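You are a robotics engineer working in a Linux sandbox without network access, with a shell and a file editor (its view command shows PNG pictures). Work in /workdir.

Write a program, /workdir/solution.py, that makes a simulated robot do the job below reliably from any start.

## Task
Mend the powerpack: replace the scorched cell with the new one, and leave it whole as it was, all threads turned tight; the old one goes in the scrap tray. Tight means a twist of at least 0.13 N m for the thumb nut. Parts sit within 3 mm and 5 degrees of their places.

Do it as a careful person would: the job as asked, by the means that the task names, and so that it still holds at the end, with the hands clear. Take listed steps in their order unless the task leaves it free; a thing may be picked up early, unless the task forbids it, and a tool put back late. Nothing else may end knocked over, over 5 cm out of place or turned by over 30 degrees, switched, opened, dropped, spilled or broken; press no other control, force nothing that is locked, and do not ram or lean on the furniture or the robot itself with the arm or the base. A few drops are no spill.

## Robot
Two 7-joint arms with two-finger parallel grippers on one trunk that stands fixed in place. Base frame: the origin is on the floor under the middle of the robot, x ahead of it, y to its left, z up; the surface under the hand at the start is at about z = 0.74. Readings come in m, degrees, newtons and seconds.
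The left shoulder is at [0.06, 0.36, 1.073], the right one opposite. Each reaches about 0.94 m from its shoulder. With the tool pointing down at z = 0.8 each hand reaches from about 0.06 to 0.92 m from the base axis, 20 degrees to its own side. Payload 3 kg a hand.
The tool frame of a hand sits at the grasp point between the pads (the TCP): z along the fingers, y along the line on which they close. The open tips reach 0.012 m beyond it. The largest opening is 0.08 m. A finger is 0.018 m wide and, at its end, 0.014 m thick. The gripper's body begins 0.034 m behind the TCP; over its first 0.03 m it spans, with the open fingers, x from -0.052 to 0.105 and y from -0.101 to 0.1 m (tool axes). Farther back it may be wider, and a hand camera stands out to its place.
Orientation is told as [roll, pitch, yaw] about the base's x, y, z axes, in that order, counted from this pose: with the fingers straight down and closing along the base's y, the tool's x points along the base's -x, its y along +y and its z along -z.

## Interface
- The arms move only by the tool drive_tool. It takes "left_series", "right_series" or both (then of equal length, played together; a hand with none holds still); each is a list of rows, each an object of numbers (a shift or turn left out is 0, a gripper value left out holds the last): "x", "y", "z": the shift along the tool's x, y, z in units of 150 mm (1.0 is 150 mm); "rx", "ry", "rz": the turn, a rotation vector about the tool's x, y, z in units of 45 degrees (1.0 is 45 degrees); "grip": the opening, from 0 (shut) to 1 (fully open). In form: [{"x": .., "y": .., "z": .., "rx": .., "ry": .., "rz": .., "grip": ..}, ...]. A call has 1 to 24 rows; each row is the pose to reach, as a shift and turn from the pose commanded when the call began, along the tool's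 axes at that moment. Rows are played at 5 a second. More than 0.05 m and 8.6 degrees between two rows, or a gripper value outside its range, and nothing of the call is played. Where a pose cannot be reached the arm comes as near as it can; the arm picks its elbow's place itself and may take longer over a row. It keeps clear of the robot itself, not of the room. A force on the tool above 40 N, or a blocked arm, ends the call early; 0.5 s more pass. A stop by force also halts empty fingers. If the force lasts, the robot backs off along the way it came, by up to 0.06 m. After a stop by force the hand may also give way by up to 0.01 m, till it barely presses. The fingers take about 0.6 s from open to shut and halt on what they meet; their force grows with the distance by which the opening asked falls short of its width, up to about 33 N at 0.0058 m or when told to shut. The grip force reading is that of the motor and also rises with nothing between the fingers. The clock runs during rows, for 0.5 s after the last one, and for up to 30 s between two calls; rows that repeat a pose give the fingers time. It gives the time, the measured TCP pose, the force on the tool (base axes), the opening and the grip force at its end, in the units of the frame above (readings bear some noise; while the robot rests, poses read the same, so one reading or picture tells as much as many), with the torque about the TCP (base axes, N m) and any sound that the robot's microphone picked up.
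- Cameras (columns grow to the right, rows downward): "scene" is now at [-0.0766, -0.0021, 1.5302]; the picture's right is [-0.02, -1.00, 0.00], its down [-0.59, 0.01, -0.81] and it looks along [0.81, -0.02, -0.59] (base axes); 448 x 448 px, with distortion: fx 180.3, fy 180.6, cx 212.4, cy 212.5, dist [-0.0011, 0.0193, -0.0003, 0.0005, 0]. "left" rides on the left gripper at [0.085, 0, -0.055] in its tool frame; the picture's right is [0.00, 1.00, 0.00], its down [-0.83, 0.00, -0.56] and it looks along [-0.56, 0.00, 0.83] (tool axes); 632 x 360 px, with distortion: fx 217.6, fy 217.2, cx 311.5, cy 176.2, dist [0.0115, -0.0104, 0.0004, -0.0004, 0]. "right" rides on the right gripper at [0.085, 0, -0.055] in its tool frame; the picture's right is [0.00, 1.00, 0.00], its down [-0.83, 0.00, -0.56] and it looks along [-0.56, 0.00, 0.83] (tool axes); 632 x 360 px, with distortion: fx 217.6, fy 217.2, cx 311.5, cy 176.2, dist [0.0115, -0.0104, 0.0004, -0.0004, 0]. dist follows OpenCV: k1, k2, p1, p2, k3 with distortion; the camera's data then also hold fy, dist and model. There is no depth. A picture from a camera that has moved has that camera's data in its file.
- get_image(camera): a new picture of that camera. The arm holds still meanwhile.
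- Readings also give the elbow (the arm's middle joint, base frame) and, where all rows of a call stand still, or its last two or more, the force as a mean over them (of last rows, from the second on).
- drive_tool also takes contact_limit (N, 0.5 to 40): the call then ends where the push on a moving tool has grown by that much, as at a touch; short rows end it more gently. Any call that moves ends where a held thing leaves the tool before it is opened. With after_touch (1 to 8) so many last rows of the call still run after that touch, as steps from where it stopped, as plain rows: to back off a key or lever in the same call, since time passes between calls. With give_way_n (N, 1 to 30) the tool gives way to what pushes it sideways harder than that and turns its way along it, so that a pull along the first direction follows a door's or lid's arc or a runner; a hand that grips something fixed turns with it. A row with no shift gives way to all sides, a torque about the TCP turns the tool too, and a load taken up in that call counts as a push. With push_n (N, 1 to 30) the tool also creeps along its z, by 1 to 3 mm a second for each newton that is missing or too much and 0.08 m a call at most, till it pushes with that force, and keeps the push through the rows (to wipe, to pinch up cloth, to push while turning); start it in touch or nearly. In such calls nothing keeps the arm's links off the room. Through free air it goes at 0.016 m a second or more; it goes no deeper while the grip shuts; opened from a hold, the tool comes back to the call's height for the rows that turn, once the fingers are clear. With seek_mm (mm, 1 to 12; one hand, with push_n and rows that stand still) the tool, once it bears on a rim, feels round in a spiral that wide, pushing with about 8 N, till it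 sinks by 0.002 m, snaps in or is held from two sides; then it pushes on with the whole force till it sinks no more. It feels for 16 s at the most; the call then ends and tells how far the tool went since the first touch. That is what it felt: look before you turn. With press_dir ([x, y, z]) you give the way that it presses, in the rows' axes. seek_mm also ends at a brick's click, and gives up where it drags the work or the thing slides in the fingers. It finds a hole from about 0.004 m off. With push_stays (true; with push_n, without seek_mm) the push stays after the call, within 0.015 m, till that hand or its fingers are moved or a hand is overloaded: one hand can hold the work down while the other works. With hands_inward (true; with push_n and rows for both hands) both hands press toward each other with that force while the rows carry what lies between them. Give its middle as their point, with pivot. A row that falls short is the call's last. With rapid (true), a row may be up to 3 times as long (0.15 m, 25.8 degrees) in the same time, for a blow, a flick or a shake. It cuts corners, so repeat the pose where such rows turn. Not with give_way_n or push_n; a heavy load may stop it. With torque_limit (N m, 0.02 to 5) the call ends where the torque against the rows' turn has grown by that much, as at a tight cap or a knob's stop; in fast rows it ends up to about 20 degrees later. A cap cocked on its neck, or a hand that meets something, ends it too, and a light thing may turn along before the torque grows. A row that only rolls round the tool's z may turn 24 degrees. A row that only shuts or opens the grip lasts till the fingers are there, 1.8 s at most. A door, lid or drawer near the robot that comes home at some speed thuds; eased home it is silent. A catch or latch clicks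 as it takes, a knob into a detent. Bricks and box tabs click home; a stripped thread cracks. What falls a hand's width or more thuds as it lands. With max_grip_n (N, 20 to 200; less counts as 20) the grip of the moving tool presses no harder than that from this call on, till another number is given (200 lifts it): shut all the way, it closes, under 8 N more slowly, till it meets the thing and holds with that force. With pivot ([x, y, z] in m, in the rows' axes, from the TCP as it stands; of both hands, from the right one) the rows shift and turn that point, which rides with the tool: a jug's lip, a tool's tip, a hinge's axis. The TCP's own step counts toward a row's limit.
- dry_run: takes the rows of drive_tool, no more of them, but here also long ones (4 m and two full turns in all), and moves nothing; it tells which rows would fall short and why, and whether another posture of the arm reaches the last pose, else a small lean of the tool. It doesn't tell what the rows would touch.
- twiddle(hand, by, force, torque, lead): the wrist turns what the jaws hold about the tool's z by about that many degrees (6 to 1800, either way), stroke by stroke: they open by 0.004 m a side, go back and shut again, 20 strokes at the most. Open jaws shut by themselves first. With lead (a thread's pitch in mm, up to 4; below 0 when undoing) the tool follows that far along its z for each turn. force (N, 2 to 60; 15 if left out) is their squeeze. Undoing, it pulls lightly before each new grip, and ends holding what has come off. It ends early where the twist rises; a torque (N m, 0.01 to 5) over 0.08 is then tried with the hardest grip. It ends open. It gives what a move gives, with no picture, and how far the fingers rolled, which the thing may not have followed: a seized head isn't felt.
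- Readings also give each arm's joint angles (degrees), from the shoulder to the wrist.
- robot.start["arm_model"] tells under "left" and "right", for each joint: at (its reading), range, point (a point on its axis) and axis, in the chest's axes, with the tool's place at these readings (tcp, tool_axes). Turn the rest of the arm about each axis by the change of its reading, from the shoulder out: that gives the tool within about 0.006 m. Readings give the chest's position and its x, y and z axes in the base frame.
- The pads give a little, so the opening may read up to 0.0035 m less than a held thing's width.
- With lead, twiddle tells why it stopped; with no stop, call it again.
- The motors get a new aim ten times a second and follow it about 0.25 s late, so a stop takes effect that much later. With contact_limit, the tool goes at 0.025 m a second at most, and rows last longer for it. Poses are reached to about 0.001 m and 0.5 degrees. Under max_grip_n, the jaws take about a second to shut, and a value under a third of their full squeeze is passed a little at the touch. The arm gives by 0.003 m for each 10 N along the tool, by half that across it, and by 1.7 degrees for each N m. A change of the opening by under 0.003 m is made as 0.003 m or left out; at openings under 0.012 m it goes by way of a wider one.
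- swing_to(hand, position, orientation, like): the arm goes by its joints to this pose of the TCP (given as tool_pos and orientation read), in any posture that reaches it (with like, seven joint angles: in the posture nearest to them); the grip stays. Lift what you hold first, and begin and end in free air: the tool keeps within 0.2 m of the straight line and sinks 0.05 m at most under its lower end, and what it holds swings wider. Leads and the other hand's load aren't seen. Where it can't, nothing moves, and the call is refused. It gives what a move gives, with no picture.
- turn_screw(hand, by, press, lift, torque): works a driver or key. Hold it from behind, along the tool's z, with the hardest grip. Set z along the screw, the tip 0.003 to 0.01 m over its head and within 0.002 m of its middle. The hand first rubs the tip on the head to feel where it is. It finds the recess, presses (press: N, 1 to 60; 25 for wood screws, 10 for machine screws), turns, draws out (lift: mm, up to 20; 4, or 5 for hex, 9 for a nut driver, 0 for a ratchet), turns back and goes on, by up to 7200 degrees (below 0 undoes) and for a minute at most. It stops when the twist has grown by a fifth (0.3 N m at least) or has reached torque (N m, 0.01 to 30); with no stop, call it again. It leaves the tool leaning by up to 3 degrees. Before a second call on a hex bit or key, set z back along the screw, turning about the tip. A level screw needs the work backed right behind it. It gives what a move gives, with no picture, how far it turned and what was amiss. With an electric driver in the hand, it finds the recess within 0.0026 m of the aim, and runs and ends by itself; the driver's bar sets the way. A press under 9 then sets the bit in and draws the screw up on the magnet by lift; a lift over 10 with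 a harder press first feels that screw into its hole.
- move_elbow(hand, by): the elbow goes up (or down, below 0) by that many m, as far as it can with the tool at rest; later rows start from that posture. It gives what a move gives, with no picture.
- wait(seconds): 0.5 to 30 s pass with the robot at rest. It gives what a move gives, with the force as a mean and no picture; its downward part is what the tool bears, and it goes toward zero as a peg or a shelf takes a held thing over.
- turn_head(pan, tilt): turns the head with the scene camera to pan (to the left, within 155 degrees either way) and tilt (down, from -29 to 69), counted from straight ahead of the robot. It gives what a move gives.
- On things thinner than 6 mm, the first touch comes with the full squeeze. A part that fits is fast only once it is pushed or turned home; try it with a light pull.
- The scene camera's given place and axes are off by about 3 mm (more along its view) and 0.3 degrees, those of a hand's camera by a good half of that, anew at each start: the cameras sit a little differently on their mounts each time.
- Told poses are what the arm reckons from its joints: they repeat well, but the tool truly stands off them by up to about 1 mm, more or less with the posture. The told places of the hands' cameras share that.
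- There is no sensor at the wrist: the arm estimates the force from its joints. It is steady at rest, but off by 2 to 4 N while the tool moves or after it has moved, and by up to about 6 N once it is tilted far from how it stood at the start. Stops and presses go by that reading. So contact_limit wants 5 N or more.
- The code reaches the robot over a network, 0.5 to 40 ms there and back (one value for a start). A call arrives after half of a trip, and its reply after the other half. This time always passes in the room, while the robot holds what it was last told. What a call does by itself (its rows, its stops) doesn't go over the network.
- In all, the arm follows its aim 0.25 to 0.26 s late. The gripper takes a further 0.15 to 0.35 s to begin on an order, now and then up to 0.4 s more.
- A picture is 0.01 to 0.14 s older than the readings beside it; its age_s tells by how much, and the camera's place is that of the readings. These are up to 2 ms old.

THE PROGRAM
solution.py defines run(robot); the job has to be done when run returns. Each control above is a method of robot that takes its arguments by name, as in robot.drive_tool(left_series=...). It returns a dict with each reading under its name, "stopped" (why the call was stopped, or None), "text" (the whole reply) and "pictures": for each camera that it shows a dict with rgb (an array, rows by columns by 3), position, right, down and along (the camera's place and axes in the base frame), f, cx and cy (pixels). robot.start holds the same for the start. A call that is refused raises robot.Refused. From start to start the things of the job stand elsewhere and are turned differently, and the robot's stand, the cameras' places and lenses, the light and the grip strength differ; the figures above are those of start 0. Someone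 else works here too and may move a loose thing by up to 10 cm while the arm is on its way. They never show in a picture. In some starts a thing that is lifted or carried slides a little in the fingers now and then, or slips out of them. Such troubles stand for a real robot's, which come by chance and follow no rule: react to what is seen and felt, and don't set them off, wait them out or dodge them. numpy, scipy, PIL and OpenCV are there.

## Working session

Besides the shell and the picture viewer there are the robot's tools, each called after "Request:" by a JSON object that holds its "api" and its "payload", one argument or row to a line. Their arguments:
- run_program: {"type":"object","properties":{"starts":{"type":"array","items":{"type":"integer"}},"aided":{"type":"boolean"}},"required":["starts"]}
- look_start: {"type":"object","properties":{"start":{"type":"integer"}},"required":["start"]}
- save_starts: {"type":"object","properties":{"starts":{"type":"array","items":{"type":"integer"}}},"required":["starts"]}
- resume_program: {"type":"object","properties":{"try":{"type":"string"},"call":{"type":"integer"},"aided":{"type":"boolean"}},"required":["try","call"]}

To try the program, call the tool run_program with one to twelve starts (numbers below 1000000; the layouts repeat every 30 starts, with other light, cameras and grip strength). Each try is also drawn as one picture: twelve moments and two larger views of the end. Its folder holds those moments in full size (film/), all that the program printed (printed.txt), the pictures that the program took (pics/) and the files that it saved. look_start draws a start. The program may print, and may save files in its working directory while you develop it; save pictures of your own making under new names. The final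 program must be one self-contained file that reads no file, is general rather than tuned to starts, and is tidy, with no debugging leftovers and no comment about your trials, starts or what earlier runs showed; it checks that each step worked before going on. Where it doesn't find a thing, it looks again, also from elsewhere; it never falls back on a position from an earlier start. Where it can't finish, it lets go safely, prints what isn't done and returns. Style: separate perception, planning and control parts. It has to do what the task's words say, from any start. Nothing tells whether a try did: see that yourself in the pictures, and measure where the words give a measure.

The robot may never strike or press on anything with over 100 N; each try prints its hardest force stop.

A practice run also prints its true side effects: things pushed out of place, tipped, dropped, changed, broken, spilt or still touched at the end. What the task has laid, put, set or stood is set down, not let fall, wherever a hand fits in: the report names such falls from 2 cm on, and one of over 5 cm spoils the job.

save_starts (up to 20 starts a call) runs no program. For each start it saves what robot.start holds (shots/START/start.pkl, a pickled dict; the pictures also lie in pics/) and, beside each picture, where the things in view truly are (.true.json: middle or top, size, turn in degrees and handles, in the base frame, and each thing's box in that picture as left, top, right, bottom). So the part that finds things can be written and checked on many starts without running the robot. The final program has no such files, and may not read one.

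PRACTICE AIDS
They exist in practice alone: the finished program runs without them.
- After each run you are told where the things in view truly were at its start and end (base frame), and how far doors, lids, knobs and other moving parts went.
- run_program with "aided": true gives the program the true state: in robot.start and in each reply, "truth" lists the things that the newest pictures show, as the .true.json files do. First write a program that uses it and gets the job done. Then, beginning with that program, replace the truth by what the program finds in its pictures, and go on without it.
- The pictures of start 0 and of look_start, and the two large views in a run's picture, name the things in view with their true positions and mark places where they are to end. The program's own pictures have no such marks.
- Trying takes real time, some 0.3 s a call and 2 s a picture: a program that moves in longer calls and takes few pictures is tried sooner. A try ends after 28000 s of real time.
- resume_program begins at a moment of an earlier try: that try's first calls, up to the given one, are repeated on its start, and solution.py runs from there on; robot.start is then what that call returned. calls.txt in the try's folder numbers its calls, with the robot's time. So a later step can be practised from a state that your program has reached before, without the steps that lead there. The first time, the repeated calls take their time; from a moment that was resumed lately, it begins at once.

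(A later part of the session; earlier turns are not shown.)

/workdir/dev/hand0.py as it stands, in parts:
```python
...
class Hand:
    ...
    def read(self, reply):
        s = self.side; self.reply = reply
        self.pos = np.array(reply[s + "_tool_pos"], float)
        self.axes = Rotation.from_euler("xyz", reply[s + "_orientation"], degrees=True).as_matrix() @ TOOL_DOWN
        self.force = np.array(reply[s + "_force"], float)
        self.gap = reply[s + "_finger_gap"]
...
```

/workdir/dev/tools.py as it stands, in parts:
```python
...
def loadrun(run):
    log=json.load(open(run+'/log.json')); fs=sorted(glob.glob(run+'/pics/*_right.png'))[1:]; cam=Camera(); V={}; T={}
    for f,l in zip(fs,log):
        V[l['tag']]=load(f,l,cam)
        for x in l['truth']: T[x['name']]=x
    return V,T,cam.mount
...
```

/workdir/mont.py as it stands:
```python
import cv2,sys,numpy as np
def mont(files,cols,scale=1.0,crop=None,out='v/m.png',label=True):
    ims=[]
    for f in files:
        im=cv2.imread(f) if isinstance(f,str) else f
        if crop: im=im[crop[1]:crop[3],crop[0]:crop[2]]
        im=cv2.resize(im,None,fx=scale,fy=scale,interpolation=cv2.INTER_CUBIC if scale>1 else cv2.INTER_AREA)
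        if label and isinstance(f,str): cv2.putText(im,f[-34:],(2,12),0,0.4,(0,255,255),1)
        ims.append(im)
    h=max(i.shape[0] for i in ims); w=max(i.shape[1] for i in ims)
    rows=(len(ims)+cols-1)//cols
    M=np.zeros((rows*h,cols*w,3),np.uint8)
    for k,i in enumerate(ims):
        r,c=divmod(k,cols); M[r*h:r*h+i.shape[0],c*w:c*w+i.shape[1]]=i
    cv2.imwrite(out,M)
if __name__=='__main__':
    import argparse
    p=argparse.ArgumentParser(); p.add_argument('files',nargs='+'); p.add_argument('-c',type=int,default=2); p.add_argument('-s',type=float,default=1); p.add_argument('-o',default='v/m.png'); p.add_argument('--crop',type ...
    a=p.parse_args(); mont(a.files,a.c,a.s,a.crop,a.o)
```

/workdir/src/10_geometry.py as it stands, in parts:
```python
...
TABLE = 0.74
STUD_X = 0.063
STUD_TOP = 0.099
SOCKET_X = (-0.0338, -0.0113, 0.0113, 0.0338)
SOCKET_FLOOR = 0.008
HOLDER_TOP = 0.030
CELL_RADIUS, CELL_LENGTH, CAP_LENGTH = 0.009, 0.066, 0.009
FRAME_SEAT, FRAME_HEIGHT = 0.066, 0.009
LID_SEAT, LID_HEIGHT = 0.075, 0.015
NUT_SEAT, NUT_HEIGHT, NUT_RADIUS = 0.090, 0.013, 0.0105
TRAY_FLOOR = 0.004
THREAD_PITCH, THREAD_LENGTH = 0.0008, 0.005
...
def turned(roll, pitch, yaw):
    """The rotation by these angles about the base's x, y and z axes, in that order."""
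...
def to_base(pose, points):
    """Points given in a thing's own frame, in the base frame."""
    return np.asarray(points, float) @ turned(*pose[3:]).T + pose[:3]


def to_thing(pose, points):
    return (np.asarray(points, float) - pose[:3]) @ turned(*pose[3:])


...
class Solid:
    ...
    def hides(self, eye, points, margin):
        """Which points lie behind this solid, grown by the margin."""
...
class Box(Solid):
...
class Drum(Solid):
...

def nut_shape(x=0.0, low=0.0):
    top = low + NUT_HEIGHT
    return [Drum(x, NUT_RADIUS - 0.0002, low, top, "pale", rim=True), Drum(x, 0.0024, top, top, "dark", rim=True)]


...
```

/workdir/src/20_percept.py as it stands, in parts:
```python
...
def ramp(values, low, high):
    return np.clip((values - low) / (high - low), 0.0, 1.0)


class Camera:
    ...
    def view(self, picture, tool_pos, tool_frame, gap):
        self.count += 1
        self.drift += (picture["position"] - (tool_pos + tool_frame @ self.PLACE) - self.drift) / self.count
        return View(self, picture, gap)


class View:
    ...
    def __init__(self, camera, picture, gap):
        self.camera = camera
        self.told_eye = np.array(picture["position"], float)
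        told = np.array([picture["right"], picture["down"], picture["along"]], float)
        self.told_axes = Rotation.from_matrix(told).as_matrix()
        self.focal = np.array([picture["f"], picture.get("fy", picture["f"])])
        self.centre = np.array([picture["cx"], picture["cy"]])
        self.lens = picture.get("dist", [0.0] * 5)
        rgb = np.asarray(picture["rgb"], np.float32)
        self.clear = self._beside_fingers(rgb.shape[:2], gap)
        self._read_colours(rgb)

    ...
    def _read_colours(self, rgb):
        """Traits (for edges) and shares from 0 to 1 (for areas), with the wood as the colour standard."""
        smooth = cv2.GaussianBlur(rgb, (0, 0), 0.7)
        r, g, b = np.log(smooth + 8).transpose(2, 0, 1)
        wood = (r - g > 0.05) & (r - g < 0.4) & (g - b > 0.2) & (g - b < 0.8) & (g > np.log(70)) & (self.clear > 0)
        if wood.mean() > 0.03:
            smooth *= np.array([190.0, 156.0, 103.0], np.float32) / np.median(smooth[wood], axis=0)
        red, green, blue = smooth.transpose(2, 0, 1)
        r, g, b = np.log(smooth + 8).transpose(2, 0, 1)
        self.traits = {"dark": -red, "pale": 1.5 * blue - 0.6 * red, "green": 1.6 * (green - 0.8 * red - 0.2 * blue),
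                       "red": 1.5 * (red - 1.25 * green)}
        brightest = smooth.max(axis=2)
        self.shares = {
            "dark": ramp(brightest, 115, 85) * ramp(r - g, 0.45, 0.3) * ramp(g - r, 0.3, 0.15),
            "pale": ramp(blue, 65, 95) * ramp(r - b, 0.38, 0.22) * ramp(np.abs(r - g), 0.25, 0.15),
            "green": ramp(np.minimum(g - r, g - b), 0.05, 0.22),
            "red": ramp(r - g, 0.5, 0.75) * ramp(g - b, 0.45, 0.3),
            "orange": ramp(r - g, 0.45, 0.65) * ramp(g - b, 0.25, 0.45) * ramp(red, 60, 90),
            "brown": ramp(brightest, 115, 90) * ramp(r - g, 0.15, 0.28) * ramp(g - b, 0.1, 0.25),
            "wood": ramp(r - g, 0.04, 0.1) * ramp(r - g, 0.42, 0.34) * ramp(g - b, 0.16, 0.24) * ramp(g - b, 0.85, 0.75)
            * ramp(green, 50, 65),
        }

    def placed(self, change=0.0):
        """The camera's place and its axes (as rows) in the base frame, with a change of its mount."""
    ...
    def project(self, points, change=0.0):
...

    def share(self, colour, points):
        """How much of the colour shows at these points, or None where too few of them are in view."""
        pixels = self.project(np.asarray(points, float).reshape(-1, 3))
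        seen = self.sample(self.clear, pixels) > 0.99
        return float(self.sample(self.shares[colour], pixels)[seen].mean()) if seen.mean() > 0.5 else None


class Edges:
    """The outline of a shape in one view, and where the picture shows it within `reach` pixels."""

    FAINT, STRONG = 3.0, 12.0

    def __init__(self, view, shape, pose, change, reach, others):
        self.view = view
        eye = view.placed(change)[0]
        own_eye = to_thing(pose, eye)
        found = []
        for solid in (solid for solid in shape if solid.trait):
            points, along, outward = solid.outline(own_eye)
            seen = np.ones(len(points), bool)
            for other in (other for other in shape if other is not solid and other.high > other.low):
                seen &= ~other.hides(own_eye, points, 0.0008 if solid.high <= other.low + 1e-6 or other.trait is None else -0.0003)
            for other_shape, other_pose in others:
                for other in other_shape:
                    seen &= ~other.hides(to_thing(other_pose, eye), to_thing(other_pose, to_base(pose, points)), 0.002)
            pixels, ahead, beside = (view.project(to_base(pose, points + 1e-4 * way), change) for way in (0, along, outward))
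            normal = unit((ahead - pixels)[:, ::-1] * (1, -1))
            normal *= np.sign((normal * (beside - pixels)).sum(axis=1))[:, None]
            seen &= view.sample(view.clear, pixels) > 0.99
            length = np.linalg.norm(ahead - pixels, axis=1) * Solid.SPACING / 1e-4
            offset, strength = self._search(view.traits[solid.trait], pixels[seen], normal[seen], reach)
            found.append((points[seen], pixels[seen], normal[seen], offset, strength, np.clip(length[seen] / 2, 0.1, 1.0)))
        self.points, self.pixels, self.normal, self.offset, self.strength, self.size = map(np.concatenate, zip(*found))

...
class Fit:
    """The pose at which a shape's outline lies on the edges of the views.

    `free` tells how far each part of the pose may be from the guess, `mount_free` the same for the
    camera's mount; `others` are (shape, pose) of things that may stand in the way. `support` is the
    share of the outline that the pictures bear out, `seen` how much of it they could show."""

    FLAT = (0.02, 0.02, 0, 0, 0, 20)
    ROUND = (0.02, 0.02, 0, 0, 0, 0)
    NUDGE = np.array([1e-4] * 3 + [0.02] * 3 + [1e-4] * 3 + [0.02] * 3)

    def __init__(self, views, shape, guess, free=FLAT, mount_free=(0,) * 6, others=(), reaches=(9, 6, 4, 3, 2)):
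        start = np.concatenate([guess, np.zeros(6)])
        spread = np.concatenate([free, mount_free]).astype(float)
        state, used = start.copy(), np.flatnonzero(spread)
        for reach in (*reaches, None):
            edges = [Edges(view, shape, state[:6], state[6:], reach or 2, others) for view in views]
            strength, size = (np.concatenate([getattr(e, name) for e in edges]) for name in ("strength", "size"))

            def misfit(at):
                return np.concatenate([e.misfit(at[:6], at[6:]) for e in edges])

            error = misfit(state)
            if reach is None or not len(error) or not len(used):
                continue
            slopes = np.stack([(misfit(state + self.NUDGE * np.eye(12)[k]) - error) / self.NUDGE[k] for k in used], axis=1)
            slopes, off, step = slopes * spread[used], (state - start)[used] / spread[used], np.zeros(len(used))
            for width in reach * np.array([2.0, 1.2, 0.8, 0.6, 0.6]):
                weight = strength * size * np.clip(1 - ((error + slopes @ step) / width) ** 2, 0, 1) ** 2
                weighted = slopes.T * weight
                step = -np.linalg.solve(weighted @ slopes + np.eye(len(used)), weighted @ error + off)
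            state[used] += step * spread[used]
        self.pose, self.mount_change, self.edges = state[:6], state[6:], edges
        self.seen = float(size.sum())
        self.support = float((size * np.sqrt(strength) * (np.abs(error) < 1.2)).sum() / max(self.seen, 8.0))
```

```bash
cd /workdir && python3 - <<'EOF'
import re
g=open('src/10_geometry.py').read()
g=g[:g.index('def nut_shape')]
g+='''def border(length, width, z, count=28):
    """Points all round a level rectangle."""
    steps = np.linspace(0, 2 * (length + width), count, endpoint=False)
    corners = np.cumsum([0, length, width, length, width])
    x, y = np.interp(steps, corners, [-1, 1, 1, -1, -1]), np.interp(steps, corners, [-1, -1, 1, 1, -1])
    return np.stack([x * length / 2, y * width / 2, np.full(count, z)], axis=1)


def ring(radius, z, x=0.0, count=12):
    angle = np.linspace(0, 2 * np.pi, count, endpoint=False)
    return np.stack([x + radius * np.cos(angle), radius * np.sin(angle), np.full(count, z)], axis=1)


def lattice(xs, ys, zs):
    return np.stack(np.meshgrid(xs, ys, zs, indexing="ij"), axis=-1).reshape(-1, 3)


def nut_shape(x=0.0, low=0.0):
    top = low + NUT_HEIGHT
    return [Drum(x, NUT_RADIUS, low, top, "pale", rim=True), Drum(x, 0.0026, top, top, "dark", rim=True)]


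def cell_shape(x=0.0, low=0.0, scorched=False):
    neck = low + CELL_LENGTH - CAP_LENGTH
    return [Drum(x, CELL_RADIUS, low, neck, "dark" if scorched else "green"),
            Drum(x, CELL_RADIUS, neck, low + CELL_LENGTH, "dark" if scorched else "pale", rim=scorched)]


def cover_shape(low=0.0):
    seam = low + FRAME_HEIGHT
    return [Box(0.146, 0.034, low, seam, None), Box(0.1563, 0.044, seam - 0.001, low + COVER_HEIGHT, "dark", rounding=0.0019)]


class Thing:
    """A thing of the job, with its pose where it was last seen.

    size    its length, width and height
    period  the turn after which it has the same outline; 0 if it is round
    shape   its solids
    marks   (colour, least share, points): what a picture has to show where it is
    rests   (height of its origin, pitch) for each way in which it may lie on the table"""

    period = 0
    rests = ((TABLE, 0.0),)

    def __init__(self, name):
        self.name, self.pose = name, None

    def corners(self, margin=0.0):
        length, width, height = self.size
        ends = np.array([-0.5, 0.5])
        return to_base(self.pose, lattice(ends * (length + 2 * margin), ends * (width + 2 * margin), [0.0, height]))


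class Nut(Thing):
    size = (2 * NUT_RADIUS, 2 * NUT_RADIUS, NUT_HEIGHT)
    shape = nut_shape()
    marks = (("pale", 0.6, ring(0.0068, NUT_HEIGHT)), ("no pale", 0.6, ring(0.018, 0.009)), ("wood", 0.3, ring(0.028, 0.0)))


class Cell(Thing):
    size = (2 * CELL_RADIUS, 2 * CELL_RADIUS, CELL_LENGTH)
    rests = ((TABLE, 0.0), (TABLE + CELL_RADIUS, 90.0))
    CORE = lattice([0.0], [0.0], np.linspace(0.004, 0.034, 7))

    def __init__(self, name, scorched=False):
        super().__init__(name)
        self.shape = cell_shape(scorched=scorched)
        body = "brown" if scorched else "green"
        self.marks = ((body, 0.5, self.CORE), ("no " + body, 0.5, ring(0.018, 0.02)),
                      ("no wood" if scorched else "pale", 0.4, ring(0.006, CELL_LENGTH - 0.001)),
                      ("ground", 0.3, ring(0.03, 0.01)))


class Cover(Thing):
    """The contact lid with the cell frame under it. Its lettering is on the side of its +x."""

    size = (0.156, 0.044, COVER_HEIGHT)
    period = 180
    shape = cover_shape()
    marks = (("dark", 0.8, border(0.10, 0.034, COVER_HEIGHT, 12)), ("dark", 0.8, border(0.146, 0.034, COVER_HEIGHT)),
             ("no dark", 0.55, border(0.176, 0.064, COVER_HEIGHT)), ("wood", 0.5, border(0.19, 0.09, 0.0)))
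    LETTERING = lattice(np.linspace(0.012, 0.036, 13), np.linspace(-0.011, 0.011, 12), [COVER_HEIGHT])


class Tray(Thing):
    size = (0.100, 0.075, 0.025)
    period = 180
    shape = [Box(0.100, 0.075, 0.0, 0.025, "red", rim=True, rounding=0.001)]
    marks = (("red", 0.6, border(0.05, 0.04, 0.015, 8)), ("red", 0.7, border(0.09, 0.065, 0.025)),
             ("no red", 0.55, border(0.116, 0.091, 0.025)))


class Pack(Thing):
    """The powerpack with what is on it: `cells` tells for each filled socket whether its cell is
    scorched, `nuts` for each end with a nut how high that stands above its seat."""

    size = (0.156, 0.056, NUT_SEAT + NUT_HEIGHT + THREAD_LENGTH)
    period = 180

    def __init__(self, name):
        super().__init__(name)
        self.covered, self.cells, self.nuts = True, dict.fromkeys(range(len(SOCKET_X)), False), {-1: 0.0, 1: 0.0}

    @property
    def shape(self):
        solids = [Box(0.154, 0.0546, 0.0, SOCKET_FLOOR, "pale", rim=True), Box(0.104, 0.030, SOCKET_FLOOR, HOLDER_TOP, "dark")]
        for end in (-1, 1):
            solids += [Drum(end * STUD_X, 0.0045, SOCKET_FLOOR, 0.045, None), Drum(end * STUD_X, 0.0025, 0.045, STUD_TOP, None)]
        for socket, scorched in self.cells.items():
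            solids += cell_shape(SOCKET_X[socket], SOCKET_FLOOR, scorched)
        for end, rise in self.nuts.items():
            solids += nut_shape(end * STUD_X, NUT_SEAT + rise)
        return solids + (cover_shape(COVER_SEAT) if self.covered else [])

    @property
    def marks(self):
        around = ("wood", 0.25, border(0.19, 0.11, 0.0))
        if self.covered:
            return (("dark", 0.8, border(0.09, 0.034, NUT_SEAT, 12)), ("dark", 0.6, border(0.148, 0.036, NUT_SEAT)),
                    ("no dark", 0.4, border(0.176, 0.064, NUT_SEAT)), around)
        tops = [ring(0.006, SOCKET_FLOOR + CELL_LENGTH, SOCKET_X[socket], 6) for socket, scorched in self.cells.items() if not scorched]
        return (("pale", 0.45, np.concatenate(tops)), ("no wood", 0.75, border(0.144, 0.046, SOCKET_FLOOR)), around)
'''
g=g.replace('''FRAME_SEAT, FRAME_HEIGHT = 0.066, 0.009
LID_SEAT, LID_HEIGHT = 0.075, 0.015
NUT_SEAT, NUT_HEIGHT, NUT_RADIUS = 0.090, 0.013, 0.0105''','''COVER_SEAT, COVER_HEIGHT, FRAME_HEIGHT = 0.066, 0.024, 0.009
NUT_SEAT, NUT_HEIGHT, NUT_RADIUS = 0.090, 0.013, 0.01025''')
open('src/10_geometry.py','w').write(g)

p=open('src/20_percept.py').read()
p=p.replace('self.centre = np.array([picture["cx"], picture["cy"]])','self.centre = np.array([picture["cx"], picture["cy"]]) - 0.5')
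old=p[p.index('    def share(self, colour, points):'):p.index('class Edges:')]
new='''    def share(self, colour, points):
        """How much of a colour (or "no" colour) shows at each set of points; nan where most are out of view."""
        u, v = np.moveaxis(np.rint(self.project(points)).astype(int), -1, 0)
        at = np.clip(v, 0, self.clear.shape[0] - 1), np.clip(u, 0, self.clear.shape[1] - 1)
        seen = self.clear[at]
        share = (self.shares[colour.split()[-1]][at] * seen).sum(axis=-1) / np.maximum(seen.sum(axis=-1), 1)
        return np.where(seen.mean(axis=-1) > 0.45, 1 - share if colour.startswith("no ") else share, np.nan)

    def blank(self, points):
        """Leaves out of the view what lies within the outline of these points."""
        cv2.fillConvexPoly(self.clear, cv2.convexHull(np.int32(self.project(points))), 0)


'''
p=p.replace(old,new)
p=p.replace('''            * ramp(green, 50, 65),
        }
''','''            * ramp(green, 50, 65),
        }
        self.shares["ground"] = np.maximum(self.shares["wood"], self.shares["red"])
''')
p=p.replace('''            "orange": ramp(r - g, 0.45, 0.65) * ramp(g - b, 0.25, 0.45) * ramp(red, 60, 90),
''','')
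p=p.replace('def __init__(self, view, shape, pose, change, reach, others):','def __init__(self, view, shape, pose, change, reach):')
p=p.replace('''            for other_shape, other_pose in others:
                for other in other_shape:
                    seen &= ~other.hides(to_thing(other_pose, eye), to_thing(other_pose, to_base(pose, points)), 0.002)
''','')
p=p.replace('''camera's mount; `others` are (shape, pose) of things that may stand in the way. `support` is the
    share of the outline that the pictures bear out, `seen` how much of it they could show."""''','''camera's mount. `support` is the share of the outline that the pictures bear out."""''')
p=p.replace('mount_free=(0,) * 6, others=(), reaches','mount_free=(0,) * 6, reaches').replace('reach or 2, others)','reach or 2)')
p=p.rstrip()+'''


def marked_poses(view, thing, places, count=4):
    """The best few poses over these places of the table at which the view shows the thing's marks."""
    found = []
    for height, pitch in thing.rests:
        period = 360 if pitch else thing.period
        for yaw in np.arange(0, period, 7.5) if period else [0.0]:
            origins, score = np.column_stack([places, np.full(len(places), height)]), np.zeros(len(places))
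            for colour, least, points in thing.marks:
                share = view.share(colour, origins[:, None] + points @ turned(0.0, pitch, yaw).T)
                origins, score = origins[share >= least], (score + share)[share >= least]
            found += [(score[k], np.array([*origins[k], 0.0, pitch, yaw])) for k in np.argsort(-score)[:60]]
    best = []
    for _, pose in sorted(found, key=lambda entry: -entry[0]):
        if len(best) < count and all(np.linalg.norm(pose[:2] - other[:2]) > 0.015 or pose[4] != other[4] for other in best):
            best.append(pose)
    return best


def recognise(view, thing, guess, reaches=(9, 6, 4, 3, 2)):
    """How surely the view shows the thing near the guessed pose (0: not at all), and its pose there."""
    fit = Fit([view], thing.shape, guess, Fit.FLAT if thing.period or guess[4] else Fit.ROUND, reaches=reaches)
    shares = [view.share(colour, to_base(fit.pose, points)) - least for colour, least, points in thing.marks]
    return (fit.support if fit.support > 0.4 and np.min(shares) >= 0 else 0.0), fit.pose


def detect(view, thing, places):
    """The surest sight of the thing over these places, as `recognise` gives it."""
    sights = [recognise(view, thing, guess, (6, 4, 3, 2)) for guess in marked_poses(view, thing, places)]
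    return max(sights, key=lambda sight: sight[0], default=(0.0, None))
'''
open('src/20_percept.py','w').write(p)
EOF
cat > dev/t6.py <<'EOF'
exec(open('/workdir/dev/tools.py').read())
import time
places=lattice(np.arange(0.28,0.9,0.004),np.arange(-0.45,0.6,0.004),[0])[:,:2]
for run in sorted(glob.glob('runs/018_start*')):
    V,T,m=loadrun(run)
    pk=np.array(T['contact lid']['centre']); print(run)
    tr=T['scrap tray']
    for th,truth in ((Pack('pack'),pk),(Tray('tray'),np.array(tr.get('centre') or tr['top'])),(Cell('cell'),np.array(T['new cell']['centre'])),(Nut('nut'),None),(Cover('cover'),None),(Cell('old',True),None)):
        s='  %-5s'%th.name; t0=time.time()
        pl=places if th.name=='pack' else places[(np.abs(places[:,0]-pk[0])>0.03)|(np.abs(places[:,1]-pk[1])>0.08)]
        for tag in ('s1','s2','s3','c0','cell','tray'):
            if tag not in V: continue
            q,pose=detect(V[tag],th,pl)
            s+=' %s:'%tag+('-' if not q else '%.2f(%s%s)'%(q,'%.1f'%(np.linalg.norm(pose[:2]-truth[:2])*1000) if truth is not None else pose[:2].round(3),' L' if pose[4] else ''))
        print(s,' %.1fs'%(time.time()-t0),flush=True)
EOF
python3 dev/t6.py
```

```text
< truncated: earlier output is in /tmp/bash_jobs.1000/f52dd6e1462a/stdout >
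0.69([0.59 0.47])  9.6s
  old   s1:- s2:0.54([ 0.45 -0.08] L) s3:- c0:0.49([0.74 0.35] L) cell:- tray:-  11.5s
runs/018_start19
  pack  s1:0.63(2.5) s2:0.68(3.0) s3:0.99(1.5) c0:0.70(1.7) tray:0.76(1.7)  12.7s
  tray  s1:0.97(3.4) s2:0.70(3.4) s3:0.76(18.7) c0:0.49(7.8) tray:0.94(0.9)  7.3s
  cell  s1:0.73(8.0) s2:0.77(5.8) s3:0.69(2.8) c0:0.76(0.8) tray:-  13.0s
  nut   s1:- s2:0.66([0.64 0.17]) s3:0.60([0.67 0.28]) c0:- tray:-  0.6s
  cover s1:- s2:0.45([0.61 0.11]) s3:- c0:- tray:0.84([ 0.46 -0.13])  8.5s
  old   s1:0.49([ 0.6  -0.06] L) s2:0.47([ 0.5  -0.01] L) s3:- c0:- tray:-  10.2s
runs/018_start2
  pack  s1:- s2:- s3:0.99(2.6) c0:0.76(2.0) tray:0.78(2.8)  15.9s
  tray  s1:0.99(3.1) s2:0.70(1.1) s3:0.63(2.6) c0:0.74(2.1) tray:0.95(2.5)  8.0s
  cell  s1:0.80(6.0) s2:0.79(4.6 L) s3:- c0:0.75(2.0) tray:-  12.4s
  nut   s1:0.83([0.79 0.04]) s2:0.69([ 0.79 -0.  ]) s3:0.68([0.74 0.03]) c0:0.66([0.78 0.04]) tray:-  0.6s
  cover s1:0.73([0.31 0.25]) s2:0.76([0.31 0.  ]) s3:- c0:- tray:0.83([ 0.61 -0.28])  8.0s
  old   s1:- s2:0.42([ 0.59 -0.17] L) s3:- c0:- tray:-  9.9s
runs/018_start25
  pack  s1:0.42(306.0) s2:0.41(329.6) s3:0.59(13.2) c0:- cell:- tray:-  13.2s
  tray  s1:0.66(11.3) s2:0.50(5.9) s3:- c0:- cell:- tray:0.96(3.2)  6.6s
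  cell  s1:0.87(4.9) s2:0.80(1.6) s3:- c0:- cell:- tray:0.91(2.7)  10.7s
  nut   s1:0.92([0.54 0.22]) s2:0.97([0.55 0.17]) s3:0.55([0.61 0.09]) c0:- cell:- tray:0.71([0.51 0.26])  0.6s
  cover s1:0.78([ 0.31 -0.07]) s2:0.80([ 0.31 -0.04]) s3:- c0:- cell:- tray:0.66([0.64 0.53])  10.3s
  old   s1:- s2:0.42([ 0.51 -0.05] L) s3:- c0:0.56([0.79 0.4 ] L) cell:- tray:-  11.5s
runs/018_start28
  pack  s1:0.74(2.4) s2:0.69(2.5) s3:0.97(1.3) c0:0.82(2.2) cell:- tray:0.83(2.3)  12.9s
  tray  s1:0.72(5.3) s2:- s3:0.69(2.7) c0:0.54(4.1) cell:- tray:0.79(1.3)  6.4s
  cell  s1:0.84(4.2) s2:0.87(4.9 L) s3:0.63(2.7) c0:0.75(3.7) cell:0.66(1.3) tray:-  11.8s
  nut   s1:1.00([0.68 0.12]) s2:1.00([0.68 0.08]) s3:0.63([0.64 0.11]) c0:0.59([0.68 0.14]) cell:0.45([0.62 0.12]) tray:-  0.8s
  cover s1:0.49([ 0.56 -0.05]) s2:- s3:- c0:- cell:- tray:0.85([ 0.49 -0.28])  11.0s
  old   s1:- s2:0.40([ 0.45 -0.2 ] L) s3:- c0:- cell:0.49([0.69 0.52] L) tray:-  11.5s
runs/018_start3
  pack  s1:0.70(0.9) s2:0.70(1.0) s3:0.97(0.9) c0:0.82(0.6) cell:- tray:-  11.8s
  tray  s1:0.69(2.6) s2:0.78(0.7) s3:- c0:0.84(0.6) cell:- tray:0.96(1.1)  5.6s
  cell  s1:0.90(1.2) s2:0.75(4.0) s3:- c0:- cell:0.71(1.1) tray:0.95(7.3)  10.2s
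  nut   s1:0.86([0.48 0.33]) s2:0.67([0.48 0.28]) s3:0.55([0.53 0.22]) c0:- cell:- tray:0.72([0.46 0.41])  0.6s
  cover s1:0.47([0.56 0.11]) s2:- s3:- c0:- cell:- tray:0.86([ 0.51 -0.17])  9.7s
  old   s1:0.43([0.69 0.45] L) s2:- s3:- c0:- cell:- tray:-  10.9s
runs/018_start5
  pack  s1:0.72(1.4) s2:0.62(0.2) s3:0.55(12.8) c0:0.60(1.8) cell:0.56(1.0) tray:0.71(2.2)  16.2s
  tray  s1:0.64(10.1) s2:- s3:0.97(1.6) c0:0.53(1.1) cell:- tray:0.93(0.6)  7.4s
  cell  s1:- s2:0.67(2.9) s3:- c0:- cell:0.55(1.7) tray:0.68(1.9)  10.8s
  nut   s1:0.71([0.64 0.19]) s2:0.85([ 0.49 -0.04]) s3:- c0:0.47([0.85 0.32]) cell:- tray:0.59([0.42 0.04])  0.6s
  cover s1:0.55([0.62 0.1 ]) s2:- s3:- c0:- cell:0.45([0.63 0.13]) tray:0.80([ 0.51 -0.17])  9.4s
  old   s1:- s2:0.56([ 0.56 -0.11] L) s3:- c0:- cell:- tray:0.48([0.74 0.44] L)  10.2s
runs/018_start7
  pack  s1:0.58(1.5) s2:- s3:0.96(1.1) c0:0.78(0.9) tray:0.77(0.2)  12.8s
  tray  s1:1.00(1.3) s2:0.74(2.4) s3:0.65(1.4) c0:0.72(1.5) tray:0.69(1.0)  4.9s
  cell  s1:0.72(10.5 L) s2:0.82(12.9 L) s3:- c0:0.61(4.2 L) tray:0.61(34.8 L)  9.5s
  nut   s1:0.56([0.71 0.13]) s2:0.78([0.79 0.03]) s3:0.63([0.74 0.06]) c0:0.60([0.78 0.07]) tray:-  0.4s
  cover s1:0.70([0.31 0.05]) s2:0.73([ 0.32 -0.04]) s3:- c0:- tray:0.83([ 0.6  -0.23])  8.2s
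  old   s1:0.52([ 0.69 -0.18] L) s2:- s3:- c0:- tray:-  10.2s
runs/018_start8
  pack  s1:0.68(2.1) s2:0.75(2.0) s3:0.99(1.0) c0:0.58(2.0) cell:- tray:0.77(2.4)  13.2s
  tray  s1:0.63(11.4) s2:0.48(11.6) s3:0.98(3.0) c0:0.70(2.9) cell:- tray:0.93(0.8)  7.4s
Still running in the background as job /tmp/bash_jobs.1000/f52dd6e1462a (pid 2998).
```

```bash
cd /workdir && kill -- -$(cat /tmp/bash_jobs.1000/f52dd6e1462a/pid); cat > dev/t7.py <<'EOF'
exec(open('/workdir/dev/tools.py').read())
ims=[]
for run,tag in (('018_start2','s1'),('018_start25','s1'),('018_start7','s1'),('018_start5','s1')):
    V,T,m=loadrun('runs/'+run); v=V[tag]
    S=v.shares
    col={'wood':(80,140,170),'dark':(120,0,120),'pale':(255,255,255),'green':(0,255,0),'red':(0,0,255),'brown':(255,128,0)}
    im=np.zeros(v.rgb.shape,np.float32)
    for k,c in col.items(): im=im*(1-S[k][...,None])+S[k][...,None]*np.array(c)
    ims+=[v.rgb[:,:,::-1].copy(),(im*v.clear[...,None]).astype(np.uint8)]
mont(ims,2,1.4,out='v/a.png')
EOF
python3 dev/t7.py
```

```text
(no output)
```

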